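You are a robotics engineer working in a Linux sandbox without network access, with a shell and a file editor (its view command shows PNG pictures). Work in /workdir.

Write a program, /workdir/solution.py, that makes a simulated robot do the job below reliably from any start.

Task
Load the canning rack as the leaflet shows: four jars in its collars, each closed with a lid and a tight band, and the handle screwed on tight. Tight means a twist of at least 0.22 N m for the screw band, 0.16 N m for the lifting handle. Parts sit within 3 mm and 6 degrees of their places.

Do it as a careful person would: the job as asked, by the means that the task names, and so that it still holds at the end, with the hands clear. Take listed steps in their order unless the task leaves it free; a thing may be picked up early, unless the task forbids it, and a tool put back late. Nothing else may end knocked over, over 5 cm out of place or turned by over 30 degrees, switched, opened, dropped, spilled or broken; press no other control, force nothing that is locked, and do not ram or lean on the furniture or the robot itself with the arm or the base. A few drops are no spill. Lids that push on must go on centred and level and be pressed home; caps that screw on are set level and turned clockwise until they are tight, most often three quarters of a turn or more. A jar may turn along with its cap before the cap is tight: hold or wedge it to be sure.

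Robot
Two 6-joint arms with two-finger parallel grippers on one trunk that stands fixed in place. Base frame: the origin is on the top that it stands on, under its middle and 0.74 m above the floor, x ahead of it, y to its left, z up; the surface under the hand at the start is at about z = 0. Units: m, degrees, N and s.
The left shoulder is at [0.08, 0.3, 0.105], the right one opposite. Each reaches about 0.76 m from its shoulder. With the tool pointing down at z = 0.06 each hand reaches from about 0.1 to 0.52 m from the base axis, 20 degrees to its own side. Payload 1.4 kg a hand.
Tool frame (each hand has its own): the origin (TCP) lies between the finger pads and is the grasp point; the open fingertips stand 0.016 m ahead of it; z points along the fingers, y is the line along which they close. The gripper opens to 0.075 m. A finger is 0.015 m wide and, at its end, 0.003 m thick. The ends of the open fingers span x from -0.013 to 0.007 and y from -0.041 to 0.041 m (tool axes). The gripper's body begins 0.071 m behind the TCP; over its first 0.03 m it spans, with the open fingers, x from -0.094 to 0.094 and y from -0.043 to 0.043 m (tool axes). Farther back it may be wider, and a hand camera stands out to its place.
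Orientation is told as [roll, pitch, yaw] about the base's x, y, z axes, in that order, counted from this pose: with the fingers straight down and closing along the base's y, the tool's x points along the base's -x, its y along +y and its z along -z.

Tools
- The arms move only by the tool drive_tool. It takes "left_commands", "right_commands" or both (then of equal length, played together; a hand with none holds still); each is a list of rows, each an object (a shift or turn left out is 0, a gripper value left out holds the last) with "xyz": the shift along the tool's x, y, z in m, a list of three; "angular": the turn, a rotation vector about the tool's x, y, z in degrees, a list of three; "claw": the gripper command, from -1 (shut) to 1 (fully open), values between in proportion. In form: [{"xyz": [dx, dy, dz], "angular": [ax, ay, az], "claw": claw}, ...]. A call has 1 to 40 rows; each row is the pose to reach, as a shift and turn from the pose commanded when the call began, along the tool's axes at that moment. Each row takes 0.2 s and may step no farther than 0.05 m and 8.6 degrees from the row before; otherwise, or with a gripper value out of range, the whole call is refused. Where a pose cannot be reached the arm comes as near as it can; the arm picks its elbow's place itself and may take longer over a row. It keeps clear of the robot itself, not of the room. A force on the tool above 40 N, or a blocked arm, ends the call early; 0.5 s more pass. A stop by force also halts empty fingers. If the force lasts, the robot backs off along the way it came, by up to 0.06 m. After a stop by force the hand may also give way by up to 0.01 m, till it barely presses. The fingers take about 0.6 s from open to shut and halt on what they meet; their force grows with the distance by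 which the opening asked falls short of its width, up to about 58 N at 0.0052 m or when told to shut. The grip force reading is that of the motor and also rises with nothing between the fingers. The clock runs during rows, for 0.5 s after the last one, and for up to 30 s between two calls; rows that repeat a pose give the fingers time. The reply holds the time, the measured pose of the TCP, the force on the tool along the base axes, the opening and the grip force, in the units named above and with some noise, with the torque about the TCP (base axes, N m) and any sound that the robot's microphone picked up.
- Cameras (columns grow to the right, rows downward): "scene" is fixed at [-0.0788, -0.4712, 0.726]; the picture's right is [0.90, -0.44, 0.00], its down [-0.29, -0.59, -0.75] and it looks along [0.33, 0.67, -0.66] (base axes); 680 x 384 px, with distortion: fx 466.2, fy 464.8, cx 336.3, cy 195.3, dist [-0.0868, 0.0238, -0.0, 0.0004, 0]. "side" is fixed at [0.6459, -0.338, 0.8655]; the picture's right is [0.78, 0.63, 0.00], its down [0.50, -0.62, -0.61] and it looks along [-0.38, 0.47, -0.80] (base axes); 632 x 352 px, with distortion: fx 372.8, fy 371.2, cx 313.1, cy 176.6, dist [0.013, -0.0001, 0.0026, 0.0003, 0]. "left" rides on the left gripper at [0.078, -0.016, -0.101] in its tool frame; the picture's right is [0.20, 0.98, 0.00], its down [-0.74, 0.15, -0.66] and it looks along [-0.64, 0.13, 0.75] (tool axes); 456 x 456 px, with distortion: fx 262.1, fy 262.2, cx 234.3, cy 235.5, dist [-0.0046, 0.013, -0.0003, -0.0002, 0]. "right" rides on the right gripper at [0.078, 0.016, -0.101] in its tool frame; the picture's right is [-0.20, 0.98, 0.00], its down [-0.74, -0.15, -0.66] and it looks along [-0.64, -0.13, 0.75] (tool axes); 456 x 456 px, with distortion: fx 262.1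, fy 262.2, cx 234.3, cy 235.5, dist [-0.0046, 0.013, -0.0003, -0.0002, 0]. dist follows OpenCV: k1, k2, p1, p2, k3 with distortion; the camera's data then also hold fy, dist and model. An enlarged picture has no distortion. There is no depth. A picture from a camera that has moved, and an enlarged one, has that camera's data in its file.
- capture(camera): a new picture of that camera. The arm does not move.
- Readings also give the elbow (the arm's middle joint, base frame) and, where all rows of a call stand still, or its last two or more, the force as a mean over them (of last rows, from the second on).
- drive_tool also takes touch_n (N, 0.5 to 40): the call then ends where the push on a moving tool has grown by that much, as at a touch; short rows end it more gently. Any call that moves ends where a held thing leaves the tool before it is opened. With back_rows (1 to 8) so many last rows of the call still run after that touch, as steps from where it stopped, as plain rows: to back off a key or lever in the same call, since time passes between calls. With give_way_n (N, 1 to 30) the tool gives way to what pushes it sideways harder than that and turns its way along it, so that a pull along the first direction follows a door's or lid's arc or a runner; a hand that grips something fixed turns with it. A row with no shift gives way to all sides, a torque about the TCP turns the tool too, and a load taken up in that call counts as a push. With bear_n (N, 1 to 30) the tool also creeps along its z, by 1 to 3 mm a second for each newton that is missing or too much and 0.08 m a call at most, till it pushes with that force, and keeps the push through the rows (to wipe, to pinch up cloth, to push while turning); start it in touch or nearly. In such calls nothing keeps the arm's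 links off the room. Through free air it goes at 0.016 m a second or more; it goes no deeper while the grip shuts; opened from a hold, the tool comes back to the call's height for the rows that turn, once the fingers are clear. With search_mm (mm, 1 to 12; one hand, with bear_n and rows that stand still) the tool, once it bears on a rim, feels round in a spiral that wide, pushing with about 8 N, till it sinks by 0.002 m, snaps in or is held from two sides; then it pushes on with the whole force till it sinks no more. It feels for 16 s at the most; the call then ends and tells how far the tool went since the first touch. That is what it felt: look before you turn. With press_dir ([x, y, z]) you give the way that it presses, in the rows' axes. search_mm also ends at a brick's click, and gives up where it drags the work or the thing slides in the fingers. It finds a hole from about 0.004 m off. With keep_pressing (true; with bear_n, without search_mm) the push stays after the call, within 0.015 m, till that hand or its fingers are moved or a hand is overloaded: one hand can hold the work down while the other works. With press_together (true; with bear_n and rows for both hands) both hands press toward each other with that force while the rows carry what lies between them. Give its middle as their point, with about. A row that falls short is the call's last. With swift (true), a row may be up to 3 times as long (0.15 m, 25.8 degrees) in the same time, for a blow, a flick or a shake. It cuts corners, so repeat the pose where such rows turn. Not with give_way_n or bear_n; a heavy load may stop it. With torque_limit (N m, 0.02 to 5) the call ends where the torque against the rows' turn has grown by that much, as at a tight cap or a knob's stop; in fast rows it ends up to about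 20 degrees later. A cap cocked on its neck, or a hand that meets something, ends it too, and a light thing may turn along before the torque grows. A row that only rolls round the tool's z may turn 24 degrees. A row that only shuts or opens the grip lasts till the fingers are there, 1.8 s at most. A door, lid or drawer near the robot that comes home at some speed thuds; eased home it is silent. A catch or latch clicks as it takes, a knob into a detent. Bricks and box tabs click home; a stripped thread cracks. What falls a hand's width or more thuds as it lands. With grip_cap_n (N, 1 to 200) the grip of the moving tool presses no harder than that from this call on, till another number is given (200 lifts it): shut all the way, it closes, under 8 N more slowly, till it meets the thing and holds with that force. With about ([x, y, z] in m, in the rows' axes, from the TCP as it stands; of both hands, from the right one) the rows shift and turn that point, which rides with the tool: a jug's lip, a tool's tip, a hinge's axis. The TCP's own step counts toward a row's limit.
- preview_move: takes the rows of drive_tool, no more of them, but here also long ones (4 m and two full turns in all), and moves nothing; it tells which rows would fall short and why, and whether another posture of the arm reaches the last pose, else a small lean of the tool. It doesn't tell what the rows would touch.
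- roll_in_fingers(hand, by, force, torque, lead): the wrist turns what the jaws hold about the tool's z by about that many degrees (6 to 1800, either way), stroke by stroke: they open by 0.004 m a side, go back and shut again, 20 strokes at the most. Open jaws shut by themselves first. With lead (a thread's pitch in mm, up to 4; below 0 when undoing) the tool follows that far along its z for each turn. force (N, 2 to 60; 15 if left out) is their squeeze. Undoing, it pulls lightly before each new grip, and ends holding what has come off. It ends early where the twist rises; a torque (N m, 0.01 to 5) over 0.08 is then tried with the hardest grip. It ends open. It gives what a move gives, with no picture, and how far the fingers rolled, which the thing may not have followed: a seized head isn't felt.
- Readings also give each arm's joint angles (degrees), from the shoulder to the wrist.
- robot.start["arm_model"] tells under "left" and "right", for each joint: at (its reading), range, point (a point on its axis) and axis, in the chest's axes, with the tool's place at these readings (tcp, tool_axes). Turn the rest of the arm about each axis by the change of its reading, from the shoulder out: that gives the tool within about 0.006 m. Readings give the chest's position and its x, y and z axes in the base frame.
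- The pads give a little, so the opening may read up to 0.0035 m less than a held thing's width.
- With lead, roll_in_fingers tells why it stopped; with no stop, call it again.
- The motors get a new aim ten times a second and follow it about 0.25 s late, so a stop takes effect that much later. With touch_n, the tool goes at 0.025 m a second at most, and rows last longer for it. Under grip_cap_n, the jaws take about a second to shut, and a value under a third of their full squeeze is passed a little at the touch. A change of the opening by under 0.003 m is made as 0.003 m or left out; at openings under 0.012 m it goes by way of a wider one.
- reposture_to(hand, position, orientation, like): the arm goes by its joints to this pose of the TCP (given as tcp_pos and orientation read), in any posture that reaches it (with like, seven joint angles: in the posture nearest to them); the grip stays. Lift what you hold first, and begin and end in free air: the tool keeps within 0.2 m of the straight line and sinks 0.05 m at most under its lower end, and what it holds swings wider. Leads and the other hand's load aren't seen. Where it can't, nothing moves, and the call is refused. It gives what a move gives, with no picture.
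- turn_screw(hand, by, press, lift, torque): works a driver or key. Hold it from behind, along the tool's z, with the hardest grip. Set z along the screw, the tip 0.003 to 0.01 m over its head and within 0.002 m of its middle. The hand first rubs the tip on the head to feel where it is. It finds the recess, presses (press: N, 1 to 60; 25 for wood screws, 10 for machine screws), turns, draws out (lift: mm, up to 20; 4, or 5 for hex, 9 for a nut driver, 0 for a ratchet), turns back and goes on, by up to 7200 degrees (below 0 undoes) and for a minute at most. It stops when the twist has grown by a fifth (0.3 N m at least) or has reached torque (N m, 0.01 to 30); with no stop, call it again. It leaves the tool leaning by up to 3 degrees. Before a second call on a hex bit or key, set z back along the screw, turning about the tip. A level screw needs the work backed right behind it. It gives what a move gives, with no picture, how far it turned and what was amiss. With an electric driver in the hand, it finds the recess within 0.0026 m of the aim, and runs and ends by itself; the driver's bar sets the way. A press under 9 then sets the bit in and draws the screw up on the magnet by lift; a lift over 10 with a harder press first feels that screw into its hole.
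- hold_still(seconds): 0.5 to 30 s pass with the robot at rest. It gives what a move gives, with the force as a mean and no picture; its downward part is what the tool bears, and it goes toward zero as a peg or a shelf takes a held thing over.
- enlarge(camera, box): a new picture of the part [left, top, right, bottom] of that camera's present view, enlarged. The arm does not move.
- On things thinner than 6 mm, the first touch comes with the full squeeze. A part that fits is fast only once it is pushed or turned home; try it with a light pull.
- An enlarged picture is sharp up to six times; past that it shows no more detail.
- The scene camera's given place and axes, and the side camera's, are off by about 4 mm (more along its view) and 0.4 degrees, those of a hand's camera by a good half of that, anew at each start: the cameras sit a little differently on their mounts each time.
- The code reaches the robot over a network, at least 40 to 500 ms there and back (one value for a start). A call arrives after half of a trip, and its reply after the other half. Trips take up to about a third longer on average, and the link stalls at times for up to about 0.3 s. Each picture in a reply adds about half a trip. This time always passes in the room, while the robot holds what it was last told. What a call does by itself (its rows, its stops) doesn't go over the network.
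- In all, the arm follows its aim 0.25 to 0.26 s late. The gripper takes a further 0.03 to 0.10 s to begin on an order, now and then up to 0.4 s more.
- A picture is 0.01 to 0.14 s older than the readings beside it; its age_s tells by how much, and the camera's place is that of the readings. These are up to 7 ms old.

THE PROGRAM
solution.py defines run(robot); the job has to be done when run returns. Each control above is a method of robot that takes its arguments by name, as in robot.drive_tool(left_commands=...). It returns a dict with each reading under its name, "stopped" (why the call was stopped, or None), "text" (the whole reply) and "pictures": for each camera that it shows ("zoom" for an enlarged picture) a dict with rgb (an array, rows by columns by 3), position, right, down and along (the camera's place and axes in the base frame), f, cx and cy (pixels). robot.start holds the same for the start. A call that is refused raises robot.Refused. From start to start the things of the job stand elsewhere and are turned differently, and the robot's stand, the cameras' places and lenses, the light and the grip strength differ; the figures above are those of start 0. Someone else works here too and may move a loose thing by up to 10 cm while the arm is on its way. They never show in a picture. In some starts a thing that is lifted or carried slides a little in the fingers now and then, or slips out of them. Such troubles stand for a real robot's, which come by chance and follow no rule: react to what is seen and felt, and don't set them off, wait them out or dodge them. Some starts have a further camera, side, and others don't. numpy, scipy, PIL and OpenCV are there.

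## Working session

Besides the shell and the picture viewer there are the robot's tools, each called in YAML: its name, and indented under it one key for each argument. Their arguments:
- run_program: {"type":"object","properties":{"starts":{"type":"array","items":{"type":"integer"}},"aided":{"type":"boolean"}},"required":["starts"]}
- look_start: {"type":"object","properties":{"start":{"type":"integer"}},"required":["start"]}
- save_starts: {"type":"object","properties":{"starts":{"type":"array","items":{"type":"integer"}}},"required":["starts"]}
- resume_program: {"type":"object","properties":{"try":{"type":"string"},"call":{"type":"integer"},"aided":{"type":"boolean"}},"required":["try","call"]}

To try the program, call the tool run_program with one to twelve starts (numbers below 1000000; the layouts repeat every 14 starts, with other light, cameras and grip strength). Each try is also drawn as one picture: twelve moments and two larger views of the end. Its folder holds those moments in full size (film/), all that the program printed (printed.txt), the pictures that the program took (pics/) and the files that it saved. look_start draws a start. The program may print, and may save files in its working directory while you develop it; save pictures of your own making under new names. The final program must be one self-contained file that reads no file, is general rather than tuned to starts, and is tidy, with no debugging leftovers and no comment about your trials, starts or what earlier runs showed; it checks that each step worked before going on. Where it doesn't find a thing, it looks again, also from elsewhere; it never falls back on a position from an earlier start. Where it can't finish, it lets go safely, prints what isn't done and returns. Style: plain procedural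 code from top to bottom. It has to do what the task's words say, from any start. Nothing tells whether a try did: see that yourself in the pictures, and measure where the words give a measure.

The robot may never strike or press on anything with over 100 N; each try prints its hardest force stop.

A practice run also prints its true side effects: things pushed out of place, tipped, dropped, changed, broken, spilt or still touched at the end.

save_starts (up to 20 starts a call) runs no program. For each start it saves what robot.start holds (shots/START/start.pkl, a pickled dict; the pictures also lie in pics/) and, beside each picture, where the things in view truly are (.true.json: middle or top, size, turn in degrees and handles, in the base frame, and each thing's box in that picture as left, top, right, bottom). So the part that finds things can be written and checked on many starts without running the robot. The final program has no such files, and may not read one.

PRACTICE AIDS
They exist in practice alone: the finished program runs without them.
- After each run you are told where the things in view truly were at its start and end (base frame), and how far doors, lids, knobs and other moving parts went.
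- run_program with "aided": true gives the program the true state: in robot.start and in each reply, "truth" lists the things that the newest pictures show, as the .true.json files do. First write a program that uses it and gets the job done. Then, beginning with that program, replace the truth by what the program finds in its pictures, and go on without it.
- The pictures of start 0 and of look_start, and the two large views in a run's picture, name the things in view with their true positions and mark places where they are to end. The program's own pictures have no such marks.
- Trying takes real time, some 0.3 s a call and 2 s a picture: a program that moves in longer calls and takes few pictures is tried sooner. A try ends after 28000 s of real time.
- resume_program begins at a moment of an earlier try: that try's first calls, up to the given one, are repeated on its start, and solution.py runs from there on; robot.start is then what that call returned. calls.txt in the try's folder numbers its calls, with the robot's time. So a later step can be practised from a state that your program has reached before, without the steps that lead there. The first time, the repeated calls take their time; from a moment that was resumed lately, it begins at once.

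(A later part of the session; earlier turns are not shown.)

```bash
cd /workdir; awk -F'[][]' '{split($2,a," "); if (a[1]>=160 && a[1]<=420) print}' runs/042_start38/log.txt | grep -v "turned\|settle left" | cut -c1-210 | head -150
```

```text
[ 162  350.8]     fit jar@[ 272.2 -147.7    4. ] sc 0.57 err [-0.7 -1.1  0. ] tilt 0 yaw 93.0 moved [0.3 0.4 0. ]
[ 162  350.8]   sits True
[ 162  350.8] put_in_slot True
[ 162  350.8] CKPT 162 ['jar', 'jar', 'collar', 'collar']
[ 162  350.8] errand jar [ 213.1 -772.6    0. ] r [ 212.2 -772.5   44.9] q [-79.  49.  56.  76.  -7. 106.] lean 10 slot 3 cpu 2.2
[ 167  367.2]   fit jar@[ 215.2 -772.8    0. ] sc 0.61 err [4.3 0.9 0. ] tilt 0 yaw 83.0 moved [ 0.8 -0.4  0. ]
[ 172  379.1] pick_up True r [ 189.3 -714.6  134.2] q [-81.  32.  63.  85.  -7. 105.] lean 10 F [0.3, -5.6, 0.3] M [0.01, -0.04, -0.02] w 0.0554 g 22.2
[ 174  385.6]   track_rack [ 251.8 -206.7    0. ] [-0.1  0.9]
[ 175  385.6]   fit collar@[ 312.9 -229.4    0. ] sc 0.24 moved [ 0.4 -0.1  0. ]
[ 175  385.6]   find_rack_again
[ 177  390.7]     track_rack [ 251.2 -208.3    0. ] [-0.8 -0.7]
[ 177  390.7]   rack [ 251.2 -208.3    0. ]
[ 179  398.3]   track_rack [ 251.  -207.4    0. ] [-1.   0.2]
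[ 180  398.3]   fit collar@[ 311. -228.    0.] sc 0.44 moved [-1.4 -0.1  0. ]
[ 181  401.8]   held [-6.9  0.  44.4]
[ 182  401.8]     fit jar@[ 317.7 -252.7  101.6] sc 0.46 ax [-0.112, -0.008, 0.994] err [-2.8  0.7 -0.6] tilt 7 yaw -104.0 moved [-0.4  0.   0.7]
[ 182  401.8]     fit jar@[ 317.7 -252.7  101.6] sc 0.47 ax [-0.112, -0.008, 0.994] err [-2.8  0.6 -0.7] tilt 7 yaw -104.0 moved [ 1.7 -0.3 -3.4]
[ 182  401.8]     fit jar@[ 317.7 -252.7  101.6] sc 0.47 ax [-0.112, -0.008, 0.994] err [-2.8  0.6 -0.7] tilt 7 yaw -104.0 moved [ 1.7 -0.3 -3.4]
[ 182  401.8]   held [-8.8 -0.1 47.7]
[ 183  404.6]   lower to r [ 310.6 -227.8   52.5] q [  9.  18. 103.  71.  -2.  26.] lean 10
[ 189  415.1]   left -0.0 r [ 310.3 -227.5   52.5] q [  9.  18. 104.  70.  -2.  26.] lean 10 F [0.2, -0.3, 1.0] M [-0.03, 0.03, 0.03] w 0.0551 g 20.7
[ 192  418.9]     fit jar@[ 309.9 -228.3    4. ] sc 0.54 err [-3.   0.3  0. ] tilt 0 yaw -113.0 moved [ 0.9 -0.3  0. ]
[ 192  418.9]   sits True
[ 192  418.9] put_in_slot True
[ 192  418.9] CKPT 192 ['jar', 'jar', 'collar', 'jar']
[ 192  418.9] errand jar [ 453.8 -108.7    0. ] r [ 453.8 -108.7   45. ] q [ 31.  40.  68.  74.   2. -89.] lean 0 slot 2 cpu 1.1
[ 197  432.9]   fit jar@[ 452.9 -109.1    0. ] sc 0.69 err [-1.  -0.5  0. ] tilt 0 yaw -121.0 moved [ 0.6 -0.3  0. ]
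[ 205  449.2] pick_up True r [ 387.5 -139.2  133.6] q [ 33.  22.  76.  85.   1. -89.] lean 0 F [3.1, 1.6, -1.5] M [-0.01, -0.05, 0.01] w 0.0554 g 21.8
[ 207  454.0]   track_rack [ 248.5 -209.5    0. ] [-3.4 -1.9]
[ 208  454.0]   fit collar@[ 229.1 -269.4    0. ] sc 0.58 moved [0.2 1.8 0. ]
[ 209  457.6]   held [ 0.  0. 45.]
[ 210  457.6]     fit jar@[ 230.9 -269.6   89. ] sc 0.44 err [-0.  -0.8 -1. ] tilt 1 yaw 147.0 moved [-0.5 -0.3  0.9]
[ 210  457.6]     fit jar@[ 230.9 -269.5   89. ] sc 0.43 err [-0.  -0.8 -1. ] tilt 1 yaw 147.0 moved [-2.3 -1.1  2.9]
[ 210  457.6]     fit jar@[ 230.9 -269.5   89.1] sc 0.44 err [-0.1 -0.8 -0.9] tilt 1 yaw 147.0 moved [-0.5 -0.3 -1. ]
[ 210  457.6]   held [ 0.6  0.  46. ]
[ 211  460.4]   lower to r [ 229.6 -269.1   50. ] q [ 14.  -8. 130.  62.   2. -12.] lean 0
[ 217  471.1]   left -0.9 r [ 229.8 -268.    49.1] q [ 14.  -8. 130.  61.   2. -11.] lean 1 F [2.9, 1.0, 1.8] M [-0.02, 0.1, 0.02] w 0.055 g 22.9
[ 220  475.0]     fit jar@[ 228.3 -268.5    4. ] sc 0.53 err [-1.6  0.1  0. ] tilt 0 yaw 147.0 moved [ 0.3 -0.1  0. ]
[ 220  475.0]   sits True
[ 220  475.0] put_in_slot True
[ 220  475.0] CKPT 220 ['jar', 'jar', 'jar', 'jar']
[ 220  475.0] errand lid [ 301.6 -567.2   24. ] r [ 301.6 -567.2   36.5] q [-47.  32.  83.  67.   2.   2.] lean 0 slot 1 cpu 5.1
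[ 225  490.3]   fit lid@[ 301.7 -567.    23.7] sc 0.77 err [ 1.8  1.6 -0.3] tilt 0 yaw -95.0 moved [ 0.9 -0.7 -0.3]
[ 231  502.4] pick_up True r [ 299.  -565.   118.1] q [-47.  31.  67.  85.   2.   2.] lean 0 F [1.8, -1.5, -0.2] M [0.01, 0.0, -0.02] w 0.0459 g 14.8
[ 233  506.7]   track_rack [ 251.  -207.6    0. ] [-1.  0.]
[ 234  506.7]   fit jar@[ 189.3 -184.2    4. ] sc 0.26 err [0.4 1.4 0. ] tilt 180 yaw 31.0 moved [-0.8  1.2  0. ]
[ 234  506.7]   find_rack_again
[ 236  510.6]     track_rack [ 251.3 -208.5    0. ] [-0.6 -0.9]
[ 236  510.6]   rack [ 251.3 -208.5    0. ]
[ 238  517.7]   track_rack [ 249.7 -209.6    0. ] [-2.3 -2. ]
[ 239  517.7]   fit jar@[ 188.1 -187.4    4. ] sc 0.24 err [-0.8 -1.8  0. ] tilt 180 yaw 31.0 moved [0.  2.1 0. ]
[ 239  517.7]   find_rack_again
[ 241  521.8]     track_rack [ 251.3 -207.2    0. ] [-0.6  0.4]
[ 241  521.8]   rack [ 251.3 -207.2    0. ]
[ 243  529.6]   track_rack [ 250.6 -207.     0. ] [-1.3  0.6]
[ 244  529.6]   fit jar@[ 188.2 -187.     4. ] sc 0.23 err [-0.8 -1.4  0. ] tilt 180 yaw 31.0 moved [-1.5 -1.9  0. ]
[ 244  529.6]   find_rack_again
[ 246  534.2]     track_rack [ 251.7 -208.1    0. ] [-0.2 -0.5]
[ 246  534.2]   rack [ 251.7 -208.1    0. ]
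[ 248  541.1]   track_rack [ 249.7 -205.8    0. ] [-2.3  1.8]
[ 249  541.1]   fit jar@[ 189.1 -186.9    4. ] sc 0.28 err [ 0.2 -1.3  0. ] tilt 180 yaw 31.0 moved [ 0.6 -2.4  0. ]
[ 249  541.1]   find_rack_again
[ 251  546.0]     track_rack [ 251.3 -208.2    0. ] [-0.6 -0.6]
[ 251  546.0]   rack [ 251.3 -208.2    0. ]
[ 253  554.7]   track_rack [ 250.2 -207.6    0. ] [-1.7 -0. ]
[ 254  554.7]   fit jar@[ 190.3 -187.1    4. ] sc 0.29 err [ 1.3 -1.5  0. ] tilt 180 yaw 31.0 moved [ 1.1 -1.2  0. ]
[ 255  558.5]   held [ 0.   0.  12.5]
[ 256  558.5]     fit lid@[ 194.5 -185.   106. ] sc 0.52 err [-0.5 -0.4  0. ] tilt 1 yaw 58.0 moved [0.1 0.1 0.3]
[ 256  558.5]     fit lid@[ 194.3 -183.1  103.5] sc 0.47 ax [0.002, -0.03, 1.0] err [-0.6  1.4 -2.5] tilt 1 yaw 58.0 moved [ 0.5  0.1 -0.2]
[ 256  558.5]     fit lid@[ 194.4 -184.5  105.4] sc 0.51 err [-0.5  0.1 -0.6] tilt 1 yaw 58.0 moved [ 0.   0.6 -0.3]
[ 256  558.5]   held [-0.6 -0.2 12.8]
[ 257  561.4]   lower to r [ 190.2 -187.8   78.8] q [ 51. -15. 128.  70.   2. -53.] lean 0
[ 262  569.1]   left 5.4 r [ 190.  -188.8   84.2] q [ 51. -15. 127.  71.   2. -53.] lean 0 F [-1.0, -1.4, 1.6] M [0.05, -0.06, 0.02] w 0.0459 g 13.8
[ 265  572.6]     fit lid@[ 190.3 -189.1   67.2] sc 0.74 err [-0.6 -0.5 -0.8] tilt 0 yaw 57.0 moved [ 0.  -0.9  1.2]
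[ 265  572.6]   sits True
[ 265  572.6] put_in_slot True
[ 265  572.6] CKPT 265 ['jar', 'lid', 'jar', 'jar']
[ 265  572.6] errand lid [294.8  17.1  24. ] r [294.8  17.1  36.5] q [ 59.  33.  83.  67.   2. -74.] lean 0 slot 0 cpu 3.9
[ 270  585.3]   fit lid@[297.6  14.3  24.6] sc 0.73 err [-0.3 -1.1  0.6] tilt 0 yaw -112.0 moved [1.1 0.2 0.6]
[ 276  597.5] pick_up True r [295.4  10.2 117.3] q [ 58.  30.  68.  84.   1. -74.] lean 0 F [2.1, 2.8, 0.3] M [0.0, 0.01, 0.01] w 0.0459 g 12.4
[ 278  601.7]   track_rack [ 251.  -208.8    0. ] [-1.  -1.2]
[ 279  601.7]   fit jar@[ 272.9 -147.8    4. ] sc 0.57 err [-0.  -1.2  0. ] tilt 0 yaw 93.0 moved [ 0.3 -0.1  0. ]
[ 280  605.4]   held [ 0.   0.  12.5]
[ 281  605.4]     fit lid@[ 275.1 -146.9  105.7] sc 0.53 err [-0.8  0.7 -0.3] tilt 0 yaw 151.0 moved [ 0.7  0.6 -1.2]
[ 281  605.4]     fit lid@[ 277.2 -145.8  102.5] sc 0.48 ax [-0.047, -0.034, 0.998] err [ 1.1  1.8 -3.5] tilt 0 yaw 151.0 moved [-0.6 -0.7  1.6]
[ 281  605.4]     fit lid@[ 274.7 -147.   106.2] sc 0.53 err [-1.2  0.6  0.2] tilt 0 yaw 151.0 moved [ 0.3  0.5 -0.7]
[ 281  605.4]   held [-0.6  0.2 13.2]
[ 282  608.1]   lower to r [ 272.5 -148.3   79.2] q [ 35.  10. 105.  69.   2.   0.] lean 0
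[ 289  618.9]   left 5.1 r [ 271.9 -147.9   84.3] q [ 35.  10. 104.  70.   1.   0.] lean 0 F [-0.5, -1.0, 0.0] M [0.01, 0.01, -0.03] w 0.0459 g 12.7
[ 292  622.4]     fit lid@[ 271.3 -145.9   66. ] sc 0.82 err [-0.6 -0.3  0. ] tilt 0 yaw 150.0 moved [ 0.4 -0.1  0. ]
[ 292  622.4]   sits True
[ 292  622.4] put_in_slot True
[ 292  622.4] CKPT 292 ['lid', 'lid', 'jar', 'jar']
[ 292  622.4] errand lid [ 295. -651.   24.] r [ 295.  -651.    36.5] q [ -49.   33.   82.   68.    2. -104.] lean 0 slot 2 cpu 2.5
[ 297  635.5]   fit lid@[ 291.8 -651.4   22.9] sc 0.78 err [-0.2  0.2 -1.1] tilt 0 yaw -95.0 moved [-0.1 -0.5 -1.1]
[ 301  644.8] pick_up True r [ 289.  -647.6  116.6] q [ -49.   31.   68.   85.    3. -104.] lean 0 F [-0.1, 0.0, -1.2] M [-0.03, -0.04, 0.03] w 0.0458 g 15.7
[ 303  649.8]   track_rack [ 251.9 -208.     0. ] [-0.  -0.4]
[ 304  649.8]   fit jar@[ 229.  -267.8    4. ] sc 0.49 err [-0.9  0.8  0. ] tilt 0 yaw 147.0 moved [-3.1  1.9  0. ]
[ 305  653.4]   held [ 0.   0.  12.5]
[ 306  653.4]     fit lid@[ 231.5 -269.5  106.4] sc 0.48 err [ 0.6 -0.8 -0.6] tilt 2 yaw -139.0 moved [-0.4 -0.2  1.2]
[ 306  653.4]     fit lid@[ 230.9 -269.5  107.2] sc 0.48 ax [0.019, 0.007, 1.0] err [-0.  -0.9  0.2] tilt 2 yaw -139.0 moved [-3.1 -0.6  4. ]
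[ 306  653.4]     fit lid@[ 232.  -269.5  105.8] sc 0.46 err [ 1.  -0.9 -1.2] tilt 2 yaw -139.0 moved [ 1.9  0.1 -1.4]
[ 306  653.4]   held [-1.9 -0.2 13.9]
[ 307  656.2]   lower to r [ 227.  -267.9   79.9] q [ 11. -10. 124.  69.   2.   2.] lean 0
[ 312  664.1]   left 3.8 r [ 226.9 -269.7   83.7] q [ 11. -10. 124.  70.   2.   2.] lean 1 F [0.0, 0.8, -0.6] M [-0.04, 0.02, 0.0] w 0.0455 g 14.5
[ 315  668.1]     fit lid@[ 225.1 -270.3   63.9] sc 0.51 err [ 0.1  0.3 -3.1] tilt 6 yaw -137.0 moved [ 0.1  0.5 -2.1]
[ 315  668.1]   sits True
[ 315  668.1] put_in_slot True
[ 315  668.1] CKPT 315 ['lid', 'lid', 'lid', 'jar']
[ 315  668.1] errand lid [325.5  94.5  24. ] r [325.5  94.5  36.5] q [  61.   47.   59.   77.    2. -107.] lean 0 slot 3 cpu 1.3
[ 320  681.0]   fit lid@[328.4  92.   25.2] sc 0.75 err [-0.5 -1.4  1.2] tilt 0 yaw -112.0 moved [0.8 0.2 1.2]
[ 328  696.0] pick_up True r [296.3  43.7 116.1] q [  61.   31.   67.   85.    2. -107.] lean 0 F [0.1, 1.7, 1.1] M [-0.01, -0.01, 0.02] w 0.0455 g 15.8
[ 330  701.9]   track_rack [ 250.  -207.6    0. ] [-1.9 -0. ]
[ 331  701.9]   fit jar@[ 311.6 -229.4    4. ] sc 0.54 err [-1.3 -0.8  0. ] tilt 0 yaw -113.0 moved [ 0.4 -0.3  0. ]
[ 332  705.8]   held [ 0.   0.  12.5]
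[ 333  705.8]     fit lid@[ 315.1 -227.   107.2] sc 0.52 ax [0.02, 0.002, 1.0] err [-0.8 -0.4  1.2] tilt 1 yaw 96.0 moved [ 0.6  0.2 -1.2]
[ 333  705.8]     fit lid@[ 316.4 -226.9  105.6] sc 0.51 err [ 0.4 -0.3 -0.4] tilt 1 yaw 96.0 moved [-0.1 -0.2  1.2]
[ 333  705.8]     fit lid@[ 316.1 -226.9  105.9] sc 0.51 err [ 0.2 -0.3 -0.1] tilt 1 yaw 96.0 moved [ 1.6  0.3 -0.5]
[ 333  705.8]   held [-1.7 -0.1 13. ]
[ 334  708.5]   lower to r [ 310.  -229.7   79. ] q [ 16.  10. 105.  69.   2.   1.] lean 0
[ 341  719.3]   left 5.1 r [ 308.2 -229.3   84.1] q [ 16.   9. 105.  70.   2.   1.] lean 0 F [0.0, -0.4, 0.1] M [0.0, 0.0, 0.02] w 0.0455 g 15.8
[ 344  722.9]     fit lid@[ 309.6 -229.2   67.7] sc 0.55 err [-0.3  0.4  0.7] tilt 4 yaw 96.0 moved [0.  0.2 1.7]
[ 344  722.9]   sits True
[ 344  722.9] put_in_slot True
[ 344  722.9] CKPT 344 ['lid', 'lid', 'lid', 'lid']
[ 344  722.9] errand band [ 139.9 -552.4    0. ] r [ 139.9 -552.4   16.5] q [-71.  13. 115.  54.   2.   3.] lean 0 slot 3 cpu 5.2
[ 349  738.2]   fit band@[ 138.8 -553.2   -1.2] sc 0.85 err [ 1.9 -0.6 -1.2] tilt 0 yaw 111.0 moved [ 1.  -2.1 -1.2]
[ 357  754.8]      STOP {} stopped in row 7 (right hand): the held thing left the tool; the commanded pose is now the measured one
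[ 357  754.8]   let_slip r [ 138.9 -553.6  116.6] q [-71.   9.  97.  77.   3.   3.] lean 0 F [-0.6, 0.4, 0.1] M [0.02, -0.01, -0.01] w 0.0256 g 0.0
[ 360  758.5] pick_up False r [ 117.6 -486.9  169.6] q [-70. -19. 110.  78.   3.   4.] lean 15 F [1.0, -1.2, 2.6] M [0.05, -0.01, 0.03] w 0.075 g 0.1
[ 360  758.5] CKPT 360 ['lid', 'lid', 'lid', 'lid']
[ 360  758.5] errand band [ 138.7 -552.5    0. ] r [ 138.7 -552.5   16.5] q [-67.  12. 117.  54.   2. -25.] lean 0 slot 2 cpu 4.7
[ 365  772.1]   fit band@[ 138.5 -554.7   -1.1] sc 0.87 err [ 1.6 -0.1 -1.1] tilt 0 yaw 126.0 moved [-0.5 -1.7 -1.1]
[ 369  781.9] pick_up True r [ 139.7 -554.8  116. ] q [-66.   8.  99.  77.   3. -25.] lean 0 F [-0.4, 0.5, -1.3] M [-0.07, -0.02, 0.0] w 0.0517 g 24.2
[ 371  786.1]   track_rack [ 247.2 -210.8    0. ] [-4.7 -3.2]
[ 372  786.1]   fit lid@[ 226.1 -271.7   66. ] sc 0.52 err [ 1.2 -1.1 -1. ] tilt 6 yaw -137.0 moved [0.6 0.2 0. ]
[ 373  789.9]   held [ 0.   0.  16.5]
[ 374  789.9]     fit band@[ 229.7 -268.8  100.2] sc 0.59 ax [-0.03, -0.007, 1.0] err [ 0.5 -1.3 -1.8] tilt 0 yaw 176.0 moved [-1.6 -0.7  2.2]
[ 374  789.9]     fit band@[ 228.9 -268.8  101. ] sc 0.61 ax [-0.015, -0.004, 1.0] err [-0.1 -1.2 -1. ] tilt 0 yaw 176.0 moved [ 0.2 -0.2  1. ]
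[ 374  789.9]     fit band@[ 228.7 -268.8  101.2] sc 0.61 err [-0.3 -1.2 -0.8] tilt 0 yaw 176.0 moved [-0.1 -0.2 -0.8]
[ 374  789.9]   held [ 0.2 -0.2 17.3]
[ 375  792.8]   lower to r [ 226.2 -271.5   79.3] q [ 10. -10. 125.  69.   2.   0.] lean 0
[ 379  799.5]   left -0.4 r [ 230.1 -270.3   78.9] q [ 10. -10. 124.  68.   2.   1.] lean 1 F [1.1, 0.9, 2.6] M [-0.04, -0.06, -0.01] w 0.0517 g 24.5
[ 382  803.1]     fit band@[ 229.4 -270.1   61.8] sc 0.76 err [-0.5 -0.5 -0.2] tilt 0 yaw 176.0 moved [ 0.3 -0.4 -0.2]
[ 382  803.1]   sits True
[ 382  803.1] put_in_slot True
[ 382  803.1] CKPT 382 ['lid', 'lid', 'band', 'lid']
[ 382  803.1]   turner right [ 134.6 -115.4]
[ 384  808.7]   fit band@[ 229.1 -270.3   62. ] sc 0.80 err [-0.8 -0.7  0. ] tilt 0 yaw 176.0 moved [3.6 1.6 0. ]
[ 385  811.1]   lower to r [ 229.1 -270.3   80. ] q [  23.  -25.  135.   74.    2. -110.] lean 0
```

```bash
cd /workdir; awk -F'[][]' '{split($2,a," "); if (a[1]>=590) print}' runs/042_start38/log.txt | grep -v "turned\|settle left" | cut -c1-210 | head -120
```

```text
[ 590 1278.6]   lower to r [ 177.8 -569.9   17.4] q [-65.  -5. 136.  23.   3.   2.] lean 28
[ 597 1290.9]   left 1.9 r [ 178.  -569.6   19.3] q [-64.  -5. 136.  24.   3.   2.] lean 28 F [0.5, -1.3, 1.3] M [-0.01, 0.04, -0.01] w 0.0515 g 23.5
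[ 600 1295.4] CKPT 600 ['band', 'lid', 'band', 'band']
[ 600 1295.4] errand band [ 178.8 -570.2    0. ] r [ 178.8 -570.2   16.5] q [-65.  19. 107.  56.   2.   2.] lean 0 slot 1 cpu 1.2
[ 605 1305.4]   fit band@[ 179.3 -571.2   -1.7] sc 0.86 err [ 2.3  0.4 -1.7] tilt 0 yaw -51.0 moved [ 1.1 -2.6 -1.7]
[ 610 1316.6] pick_up True r [ 178.9 -571.5  117.3] q [-65.  15.  89.  79.   2.   3.] lean 0 F [0.3, 1.1, -1.9] M [-0.02, 0.01, 0.04] w 0.0517 g 23.4
[ 612 1322.8]   track_rack [ 254.2 -212.3    0. ] [-0.8 -1.7]
[ 613 1322.8]   fit lid@[ 192.2 -190.1   66. ] sc 0.58 err [-1.7  0.5 -2. ] tilt 0 yaw 56.0 moved [-0.9  0.4  0. ]
[ 614 1326.6]   held [ 0.   0.  16.5]
[ 615 1326.6]     fit band@[ 192.6 -188.1  100.5] sc 0.60 ax [0.013, -0.055, 0.998] err [-0.3  1.2 -1.5] tilt 2 yaw 120.0 moved [ 0.4  0.1 -0.3]
[ 615 1326.6]     fit band@[ 192.5 -188.6  101.1] sc 0.61 ax [0.01, -0.044, 0.999] err [-0.3  0.7 -0.9] tilt 2 yaw 120.0 moved [-0.3  2.  -1.6]
[ 615 1326.6]     fit band@[ 192.8 -190.9  103.5] sc 0.49 err [-0.2 -1.3  1.5] tilt 2 yaw 120.0 moved [ 0.5 -2.3  0.8]
[ 615 1326.6]   held [ 2.3  0.1 15.7]
[ 616 1329.7]   lower to r [ 191.8 -187.8   77.7] q [ 51. -14. 128.  69.   2. -53.] lean 0
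[ 621 1338.2]   left 5.1 r [ 192.4 -187.8   82.8] q [ 50. -15. 127.  70.   2. -53.] lean 0 F [-2.4, -0.4, 5.1] M [0.05, -0.06, -0.01] w 0.0517 g 23.6
[ 623 1358.4]   feel_home 4.9 r [ 192.2 -187.6   82.7] q [ 51. -14. 127.  71.   2. -53.] lean 1 F [-1.0, -0.3, 3.4] M [0.02, -0.09, 0.0] w 0.0517 g 23.6
[ 626 1361.8]     fit band@[ 191.8 -187.7   66.2] sc 0.66 err [-0.2 -0.1 -0.8] tilt 2 yaw 120.0 moved [ 0.5 -1.6  4.2]
[ 626 1361.8]   sits False
[ 626 1361.8] put_in_slot False
[ 626 1361.8] CKPT 626 ['band', 'lid', 'band', 'band']
[ 626 1361.8] errand band [ 191.8 -187.7   66.2] r [ 191.8 -187.7   85. ] q [ 51. -15. 127.  71.   2. -53.] lean 0 slot 1 cpu 1.2
[ 630 1369.0]   fit band@[ 192.1 -186.9   65.9] sc 0.73 err [ 0.1  0.7 -1.1] tilt 2 yaw 120.0 moved [ 0.3  0.8 -0.3]
[ 635 1379.2] pick_up True r [ 192.6 -186.8  124.8] q [ 50. -15. 118.  80.   1. -53.] lean 0 F [-0.1, -0.1, -1.8] M [-0.04, -0.02, 0.01] w 0.0517 g 21.6
[ 637 1381.3]   track_rack [ 255.7 -211.6    0. ] [ 0.7 -1. ]
[ 638 1381.3]   fit lid@[ 191.9 -188.6   66. ] sc 0.59 err [-1. -0. -2.] tilt 0 yaw 52.0 moved [-3.4 -0.6  0. ]
[ 639 1385.0]   held [ 0.   0.  19.1]
[ 640 1385.0]     fit band@[ 196.7 -189.5  102. ] sc 0.63 ax [-0.009, 0.021, 1.0] err [-0.3  0.3 -1. ] tilt 2 yaw 119.0 moved [ 0.7 -2.   2.7]
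[ 640 1385.0]     fit band@[ 196.7 -188.7  101.1] sc 0.61 err [-0.2  1.  -1.9] tilt 2 yaw 119.0 moved [ 0.3  0.7 -0.2]
[ 640 1385.0]     fit band@[ 196.6 -188.5  100.9] sc 0.58 err [-0.3  1.1 -2.1] tilt 2 yaw 119.0 moved [ 0.2  0.9 -0.3]
[ 640 1385.0]   held [-0.9 -0.4 19.4]
[ 641 1388.0]   lower to r [ 191.8 -189.6   81.4] q [ 50. -15. 128.  70.   2. -52.] lean 0
[ 648 1398.9]   left 3.7 r [ 192.  -189.5   85.1] q [ 50. -15. 127.  71.   2. -52.] lean 0 F [-0.7, -0.5, 0.7] M [0.04, -0.01, -0.02] w 0.0517 g 21.9
[ 651 1402.5]     fit band@[ 191.7 -191.    68.2] sc 0.66 err [-0.2 -1.4  0.2] tilt 2 yaw 119.0 moved [ 0.8 -2.3  6.2]
[ 651 1402.5]   sits False
[ 651 1402.5] put_in_slot False
[ 651 1402.5] CKPT 651 ['band', 'lid', 'band', 'band']
[ 651 1402.5] errand band [ 191.7 -191.    68.2] r [ 191.7 -191.    85. ] q [ 50. -15. 127.  71.   2. -53.] lean 0 slot 1 cpu 1.2
[ 655 1409.7]   fit band@[ 192.2 -190.8   67.8] sc 0.75 err [ 0.3 -1.2 -0.2] tilt 2 yaw 119.0 moved [ 0.5  0.1 -0.4]
[ 660 1420.0] pick_up True r [ 191.2 -190.2  124. ] q [ 50. -16. 119.  80.   2. -53.] lean 0 F [-1.5, -0.4, -0.7] M [0.01, -0.02, -0.02] w 0.0517 g 22.1
[ 662 1422.1]   track_rack [ 252.1 -212.5    0. ] [-2.8 -1.9]
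[ 663 1422.1]   fit lid@[ 191.4 -189.5   66. ] sc 0.63 err [-0.5 -0.8 -2. ] tilt 0 yaw 52.0 moved [-0.1  0.   0. ]
[ 664 1425.9]   held [ 0.   0.  17.2]
[ 665 1425.9]     fit band@[ 196.2 -186.8   99.2] sc 0.62 ax [0.012, -0.063, 0.998] err [-0.7  0.3 -1.8] tilt 2 yaw 119.0 moved [ 0.7 -1.3  2.5]
[ 665 1425.9]     fit band@[ 196.3 -187.6  100. ] sc 0.67 ax [0.007, -0.043, 0.999] err [-0.6 -0.3 -1. ] tilt 2 yaw 119.0 moved [-0.3  2.4 -2.7]
[ 665 1425.9]     fit band@[ 196.5 -189.9  102.3] sc 0.52 err [-0.4 -2.3  1.3] tilt 2 yaw 119.0 moved [ 0.4 -1.8 -0.4]
[ 665 1425.9]   held [-0.4 -0.3 19.9]
[ 666 1428.9]   lower to r [ 191.3 -189.9   81.9] q [ 50. -15. 128.  71.   2. -52.] lean 0
[ 675 1443.1]   left 3.6 r [ 192.2 -191.    85.5] q [ 50. -15. 127.  71.   2. -53.] lean 0 F [-1.0, -0.4, -1.3] M [-0.05, -0.03, 0.0] w 0.0517 g 22.4
[ 678 1446.8]     fit band@[ 192.1 -192.1   67.6] sc 0.68 err [ 0.1 -1.5  0.6] tilt 2 yaw 119.0 moved [ 0.6 -2.6  5.6]
[ 678 1446.8]   sits False
[ 678 1446.8] put_in_slot False
[ 678 1446.8] CKPT 678 ['band', 'lid', 'band', 'band']
[ 678 1446.8] errand band [ 192.1 -192.1   67.6] r [ 192.1 -192.1   85. ] q [ 50. -15. 127.  71.   2. -53.] lean 0 slot 1 cpu 1.1
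[ 682 1453.9]   fit band@[ 191.7 -191.2   67.4] sc 0.71 err [-0.2 -0.6  0.4] tilt 2 yaw 119.0 moved [-0.3  0.9 -0.2]
[ 687 1463.8] pick_up True r [ 192.  -190.4  125.7] q [ 50. -15. 118.  81.   2. -52.] lean 0 F [-0.6, -1.1, -1.4] M [0.02, 0.02, -0.02] w 0.0519 g 21.6
[ 688 1466.4]      STOP {} stopped in row 4 (right hand): the held thing left the tool; the commanded pose is now the measured one
[ 688 1466.4]   let_slip r [ 241.3 -165.8  119.4] q [ 45.  -4. 110.  77.   1. -58.] lean 0 F [-0.2, -0.2, -0.8] M [0.01, -0.03, -0.08] w 0.0243 g 0.0
[ 691 1471.7]     find_rack_again
[ 693 1475.5]       track_rack [ 255.  -211.8    0. ] [ 0.1 -1.2]
[ 693 1475.5]     rack [ 255.  -211.8    0. ]
[ 693 1475.5] put_in_slot False
[ 693 1475.5] SEARCH band
[ 729 1554.5] CKPT 729 ['band', 'lid', 'band', 'band']
[ 729 1554.5] e_next_step
[ 730 1559.1] CKPT 730 ['band', 'lid', 'band', 'band']
[ 730 1559.1] e_next_step
[ 730 1559.1] SEARCH band
[ 765 1628.6] CKPT 765 ['band', 'lid', 'band', 'band']
[ 765 1628.6] e_next_step
[ 766 1632.9] END
```

```bash
cd /workdir; awk -F'[][]' '{split($2,a," "); if (a[1]>=92 && a[1]<=162) print}' runs/042_start38/log.txt | grep -v "turned\|settle left" | cut -c1-210 | head -70; cat fits.py lib.py; ls runs/042_start38/pics | head -80 | tr '\n' ' '
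```

```text
[  96  212.7]   fit jar@[ 314.2 -466.3    0. ] sc 0.67 err [0.3 0.3 0. ] tilt 0 yaw 15.0 moved [ 0.3 -1.4  0. ]
[ 103  227.2] pick_up True r [ 315.8 -467.5  132.4] q [-32.  19.  82.  83.   2.   2.] lean 0 F [0.1, 1.2, -1.3] M [-0.02, -0.07, 0.04] w 0.0564 g 0.0
[ 104  228.6]      STOP {} stopped in row 1 (right hand): the held thing left the tool; the commanded pose is now the measured one
[ 104  228.6]   let_slip r [ 315.6 -463.3  133.5] q [-31.  18.  82.  83.   2.   2.] lean 0 F [0.9, -1.3, -1.9] M [-0.02, -0.05, 0.03] w 0.0246 g 0.0
[ 107  232.5] put_in_slot False
[ 107  232.5] CKPT 107 ['collar', 'collar', 'collar', 'collar']
[ 107  232.5] errand jar [ 389.8 -344.7    0. ] r [ 389.8 -344.7   45. ] q [-13.  22.  97.  64.   2.  59.] lean 0 slot 1 cpu 5.2
[ 112  249.1]   fit jar@[ 386.6 -345.1    0. ] sc 0.34 err [ 0.7 -1.5  0. ] tilt 180 yaw -82.0 moved [-0.7  0.9  0. ]
[ 118  262.1] pick_up True r [ 386.8 -346.3  132.6] q [-14.  19.  81.  83.   2.  59.] lean 0 F [-1.6, 1.0, -3.1] M [0.05, -0.02, 0.02] w 0.0547 g 21.7
[ 120  266.8]   track_rack [ 249.8 -209.1    0. ] [-2.1 -1.5]
[ 121  266.8]   fit collar@[ 189.7 -187.5    0. ] sc 0.60 moved [1.  0.3 0. ]
[ 122  270.4]   held [ 0.  0. 45.]
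[ 123  270.4]     fit jar@[ 192.2 -185.    81.3] sc 0.19 err [ 3.2  2.4 -8.7] tilt 180 yaw 31.0 moved [-0.4 -0.6 -0.3]
[ 123  270.4]     fit jar@[ 196.8 -183.    77.3] sc 0.19 err [  7.8   4.5 -12.7] tilt 180 yaw 31.0 moved [ 2.7  0.1 -2.3]
[ 123  270.4]     fit jar@[ 195.2 -187.2   87.2] sc 0.20 err [ 6.2  0.2 -2.8] tilt 180 yaw 31.0 moved [ 5.6 -0.1 -2.4]
[ 123  270.4]   held [ 0.  0. 45.]
[ 124  273.3]   lower to r [ 189.7 -187.5   49. ] q [ 40.  -8. 130.  61.   2.  -0.] lean 0
[ 129  282.5]   left -0.0 r [ 190.4 -185.8   49. ] q [ 40.  -8. 130.  61.   2.   0.] lean 1 F [-0.4, 1.3, 0.3] M [-0.02, 0.0, -0.04] w 0.0547 g 21.9
[ 132  286.4]     fit jar@[ 190.  -186.6    4. ] sc 0.25 err [ 1.1 -1.   0. ] tilt 180 yaw 31.0 moved [ 0.4 -0.1  0. ]
[ 132  286.4]   sits True
[ 132  286.4] put_in_slot True
[ 132  286.4] CKPT 132 ['collar', 'jar', 'collar', 'collar']
[ 132  286.4] errand jar [173.1  44.5   0. ] r [173.1  44.5  45. ] q [ 78.  25.  93.  65.   1. -73.] lean 0 slot 0 cpu 4.1
[ 134  295.9] pick_up False r [171.4  39.4 134.7] q [ 77.  22.  76.  84.   1. -73.] lean 0 F [-0.8, -4.9, -3.4] M [0.03, 0.02, -0.04] w 0.0747 g 0.1
[ 134  295.9] CKPT 134 ['collar', 'jar', 'collar', 'collar']
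[ 134  295.9] errand jar [171.2 -19.4   0. ] r [171.2 -19.4  45. ] q [ 67.  19. 101.  63.   1.   0.] lean 0 slot 0 cpu 4.1
[ 139  310.9]   fit jar@[171.8 -18.    0. ] sc 0.69 err [-0.2 -1.4  0. ] tilt 0 yaw 129.0 moved [0.2 1.1 0. ]
[ 147  326.9] pick_up True r [171.4 -16.9 132.6] q [67. 18. 82. 83.  1.  0.] lean 0 F [-1.0, 0.1, -3.0] M [0.0, -0.02, 0.03] w 0.0553 g 23.1
[ 149  330.1]   track_rack [ 251.5 -207.6    0. ] [-0.5 -0. ]
[ 150  330.1]   fit collar@[ 272.9 -147.1    0. ] sc 0.55 moved [ 0.7 -0.8  0. ]
[ 151  333.9]   held [ 0.  0. 45.]
[ 152  333.9]     fit jar@[ 272.9 -147.7   89.9] sc 0.39 err [-1.  -0.1 -1.1] tilt 0 yaw 97.0 moved [-0.7 -0.9  1. ]
[ 152  333.9]     fit jar@[ 272.5 -147.8   90.5] sc 0.41 err [-1.4 -0.2 -0.5] tilt 0 yaw 97.0 moved [ 0.5  0.2 -0.5]
[ 152  333.9]     fit jar@[ 272.5 -147.8   90.5] sc 0.41 err [-1.4 -0.2 -0.5] tilt 0 yaw 97.0 moved [ 0.5  0.2 -0.5]
[ 152  333.9]   held [-0.5 -0.2 45.5]
[ 153  336.7]   lower to r [ 272.4 -147.3   49.5] q [ 35.  11. 110.  62.   2.   0.] lean 0
[ 159  347.0]   left 0.6 r [ 272.5 -146.7   50. ] q [ 35.  11. 110.  62.   1.   0.] lean 0 F [0.8, 0.3, 1.7] M [0.0, -0.01, -0.02] w 0.0549 g 23.5
[ 162  350.8]     fit jar@[ 272.2 -147.7    4. ] sc 0.57 err [-0.7 -1.1  0. ] tilt 0 yaw 93.0 moved [0.3 0.4 0. ]
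[ 162  350.8]   sits True
[ 162  350.8] put_in_slot True
[ 162  350.8] CKPT 162 ['jar', 'jar', 'collar', 'collar']
[ 162  350.8] errand jar [ 213.1 -772.6    0. ] r [ 212.2 -772.5   44.9] q [-79.  49.  56.  76.  -7. 106.] lean 10 slot 3 cpu 2.2
# usage: fits.py out.png kind run_dir... [--calls a,b]
import sys; from lib import *
out,kind=sys.argv[1:3]; ims=[]
for d in sys.argv[3:]:
    d,_,cs=d.partition(':'); cs=[int(c) for c in cs.split(',') if c]
    for f in sorted(glob.glob(f'runs/{d}/views/*_fit.pkl')):
        n=int(f.split('/')[-1][:4])
        if cs and n not in cs: continue
        v=pickle.load(open(f,'rb')); p=v['part']
        if kind!='any' and p['kind']!=kind: continue
        im=bgr(v); s=420/im.shape[0]; im=cv2.resize(im,None,fx=s,fy=s,interpolation=cv2.INTER_CUBIC)
        pts,_=outline(p['kind'],p['place'],p['axis'],v['pose'][0])
        for u in (project(v,pts)+0.5)*s-0.5: cv2.circle(im,tuple(int(x*16) for x in u),20,(0,255,0),-1,cv2.LINE_AA,4)
        ims.append(label(im,f"{n} {p['kind']} {p['score']:.2f}"))
cv2.imwrite(out,tile(ims,min(3,len(ims))))
import glob,pickle,json,sys
for f in sorted(glob.glob('/workdir/src/p*.py')): exec(open(f).read())
np.set_printoptions(suppress=True,linewidth=200,precision=3)
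def bgr(v,s=1):
    im=np.ascontiguousarray(np.clip(v['rgb'],0,255).astype(np.uint8)[...,::-1])
    return cv2.resize(im,None,fx=s,fy=s,interpolation=cv2.INTER_CUBIC) if s!=1 else im
def draw(im,v,pts,col=(0,255,0),s=1,closed=False,t=1):
    u=(project(v,np.asarray(pts,float))+0.5)*s-0.5
    cv2.polylines(im,[np.round(u*16).astype(np.int32)],closed,col,t,cv2.LINE_AA,4)
def tile(ims,cols):
    h=max(i.shape[0] for i in ims); w=max(i.shape[1] for i in ims); rows=(len(ims)+cols-1)//cols
    out=np.zeros((rows*h,cols*w,3),np.uint8)
    for k,i in enumerate(ims): out[k//cols*h:k//cols*h+i.shape[0],k%cols*w:k%cols*w+i.shape[1]]=i
    return out
def label(im,s,p=(3,14),col=(0,255,255)): cv2.putText(im,s,p,0,0.45,col,1,cv2.LINE_AA); return im
def load(f):
    """survey data with calibrated poses and truth mapped into the calibrated frame"""
    D=pickle.load(open(f,'rb')); C=pickle.load(open('/workdir/tmp/cal.pkl','rb'))
    if f in C: D.update(C[f])
    else:
        t=D['rack_truth']; r=D['rack']; R=turn(UP*wrap(4*(np.arctan2(r[1][1,0],r[1][0,0])-np.radians(t['yaw'])))/4); D['T']=(r[0]-R@at_height(t['centre'],0),R)
    R=D['T'][1]
    for v in D['views']+D['close']:
        h=v['hand']; e=D['errors'][h]; v['rgb']=v['rgb'].astype(np.float32); v['raw']=v['pose']; v.setdefault('held',None); v.setdefault('opening',0.075)
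        v['pose']=compose(true_pose(h,e,v['read']),camera_mount(h,e))
        for x in v['truth']: x['c']=D['T'][0]+R@np.array(x['centre'])
        if 'aim' in v:
            c=[x for x in v['truth'] if x['name']==v['tag']]
            v['it']=min(c,key=lambda x:np.linalg.norm(np.array(x['centre'])-v['aim'])) if c else None
    return D
FILES=list(pickle.load(open('/workdir/tmp/cal.pkl','rb')))
def run_views(d,ck=None):
    """calibrated whole-picture hand views of a run"""
    from PIL import Image
    f=sorted(glob.glob(f'/workdir/runs/{d}/ckpt/*.pkl'),key=lambda f:int(f.split('/')[-1][:-4]))[0]
    w,D=pickle.load(open(f,'rb')); out=[]
    for f in sorted(glob.glob(f'/workdir/runs/{d}/pics/*_left.png')+glob.glob(f'/workdir/runs/{d}/pics/*_right.png'),key=lambda f:int(f.split('/')[-1].split('_')[0])):
        h=f.split('_')[-1][:-4]; j=json.load(open(f[:-3]+'json')); j['rgb']=np.array(Image.open(f).convert('RGB'))
        v=fixed_view(j); read=compose(v['pose'],invert(camera_mount(h,np.zeros(17)))); e=w['arms'][h]['errors']
        v.update(pose=compose(true_pose(h,e,read),camera_mount(h,e)),hand=h,read=read,opening=0.075,held=None,name=d+':'+f.split('/')[-1][:-4]); out.append(v)
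    return w,D,out
def fit_views(kind,dirs,held=None):
    out=[]
    for d in dirs:
        for f in sorted(glob.glob(f'/workdir/runs/{d}/views/*_fit.pkl')):
            v=pickle.load(open(f,'rb'))
            if v['part']['kind']!=kind: continue
            v.setdefault('held',None); v['rgb']=v['rgb'].astype(np.float32); v['name']=f.split('/')[3][4:]+':'+f.split('/')[-1][:4].lstrip('0')
            inhand=v['guess']['place'][2]>0.075
            if held is not None and inhand!=held: continue
            nm={'jar':'currant jelly jar','lid':'sealing lid','band':'screw band'}.get(kind)
            c=[t for t in v['truth'] if t['name']==nm]
            if c and v['T']:
                for t in c: t['c']=v['T'][0]+v['T'][1]@np.array(t['centre'])
                v['it']=min(c,key=lambda t:np.linalg.norm(t['c']-v['guess']['place']-UP*HEIGHT[kind]/2))
            out.append(v)
    return out
def show(v,p,size=420,col=(0,255,0),im=None,txt=None):
    s=size/v['rgb'].shape[0]
    if im is None: im=cv2.resize(bgr(v),None,fx=s,fy=s,interpolation=cv2.INTER_CUBIC)
    if p is not None:
        pts,_=outline(p['kind'],p['place'],p['axis'],v['pose'][0])
        for u in (project(v,pts)+0.5)*s-0.5: cv2.circle(im,tuple(int(x*16) for x in u),20,col,-1,cv2.LINE_AA,4)
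    return label(im,txt if txt is not None else f"{v.get('name','')} {p.get('score',0) if p else 0:.2f}")
R36=['030_start3','030_start5','036_start6','036_start7','036_start9','036_start11']
000_left.json 000_left.png 000_right.json 000_right.png 000_scene.json 000_scene.png 000_side.json 000_side.png 003_left.json 003_left.png 006_left.json 006_left.png 008_left.json 008_left.png 011_left.json 011_left.png 013_left.json 013_left.png 016_left.json 016_left.png 018_right.json 018_right.png 021_right.json 021_right.png 023_right.json 023_right.png 026_right.json 026_right.png 028_right.json 028_right.png 031_right.json 031_right.png 033_right.json 033_right.png 036_right.json 036_right.png 038_right.json 038_right.png 041_right.json 041_right.png 045_right.json 045_right.png 049_right.json 049_right.png 053_right.json 053_right.png 057_right.json 057_right.png 061_right.json 061_right.png 067_left.json 067_left.png 071_left.json 071_left.png 075_left.json 075_left.png 079_left.json 079_left.png 082_left.json 082_left.png 086_left.json 086_left.png 100_right.json 100_right.png 102_right.json 102_right.png 105_right.json 105_right.png 118_right.json 118_right.png 122_zoom.json 122_zoom.png 134_right.json 134_right.png 137_right.json 137_right.png 140_zoom.json 140_zoom.png 149_right.json 149_right.png 
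```

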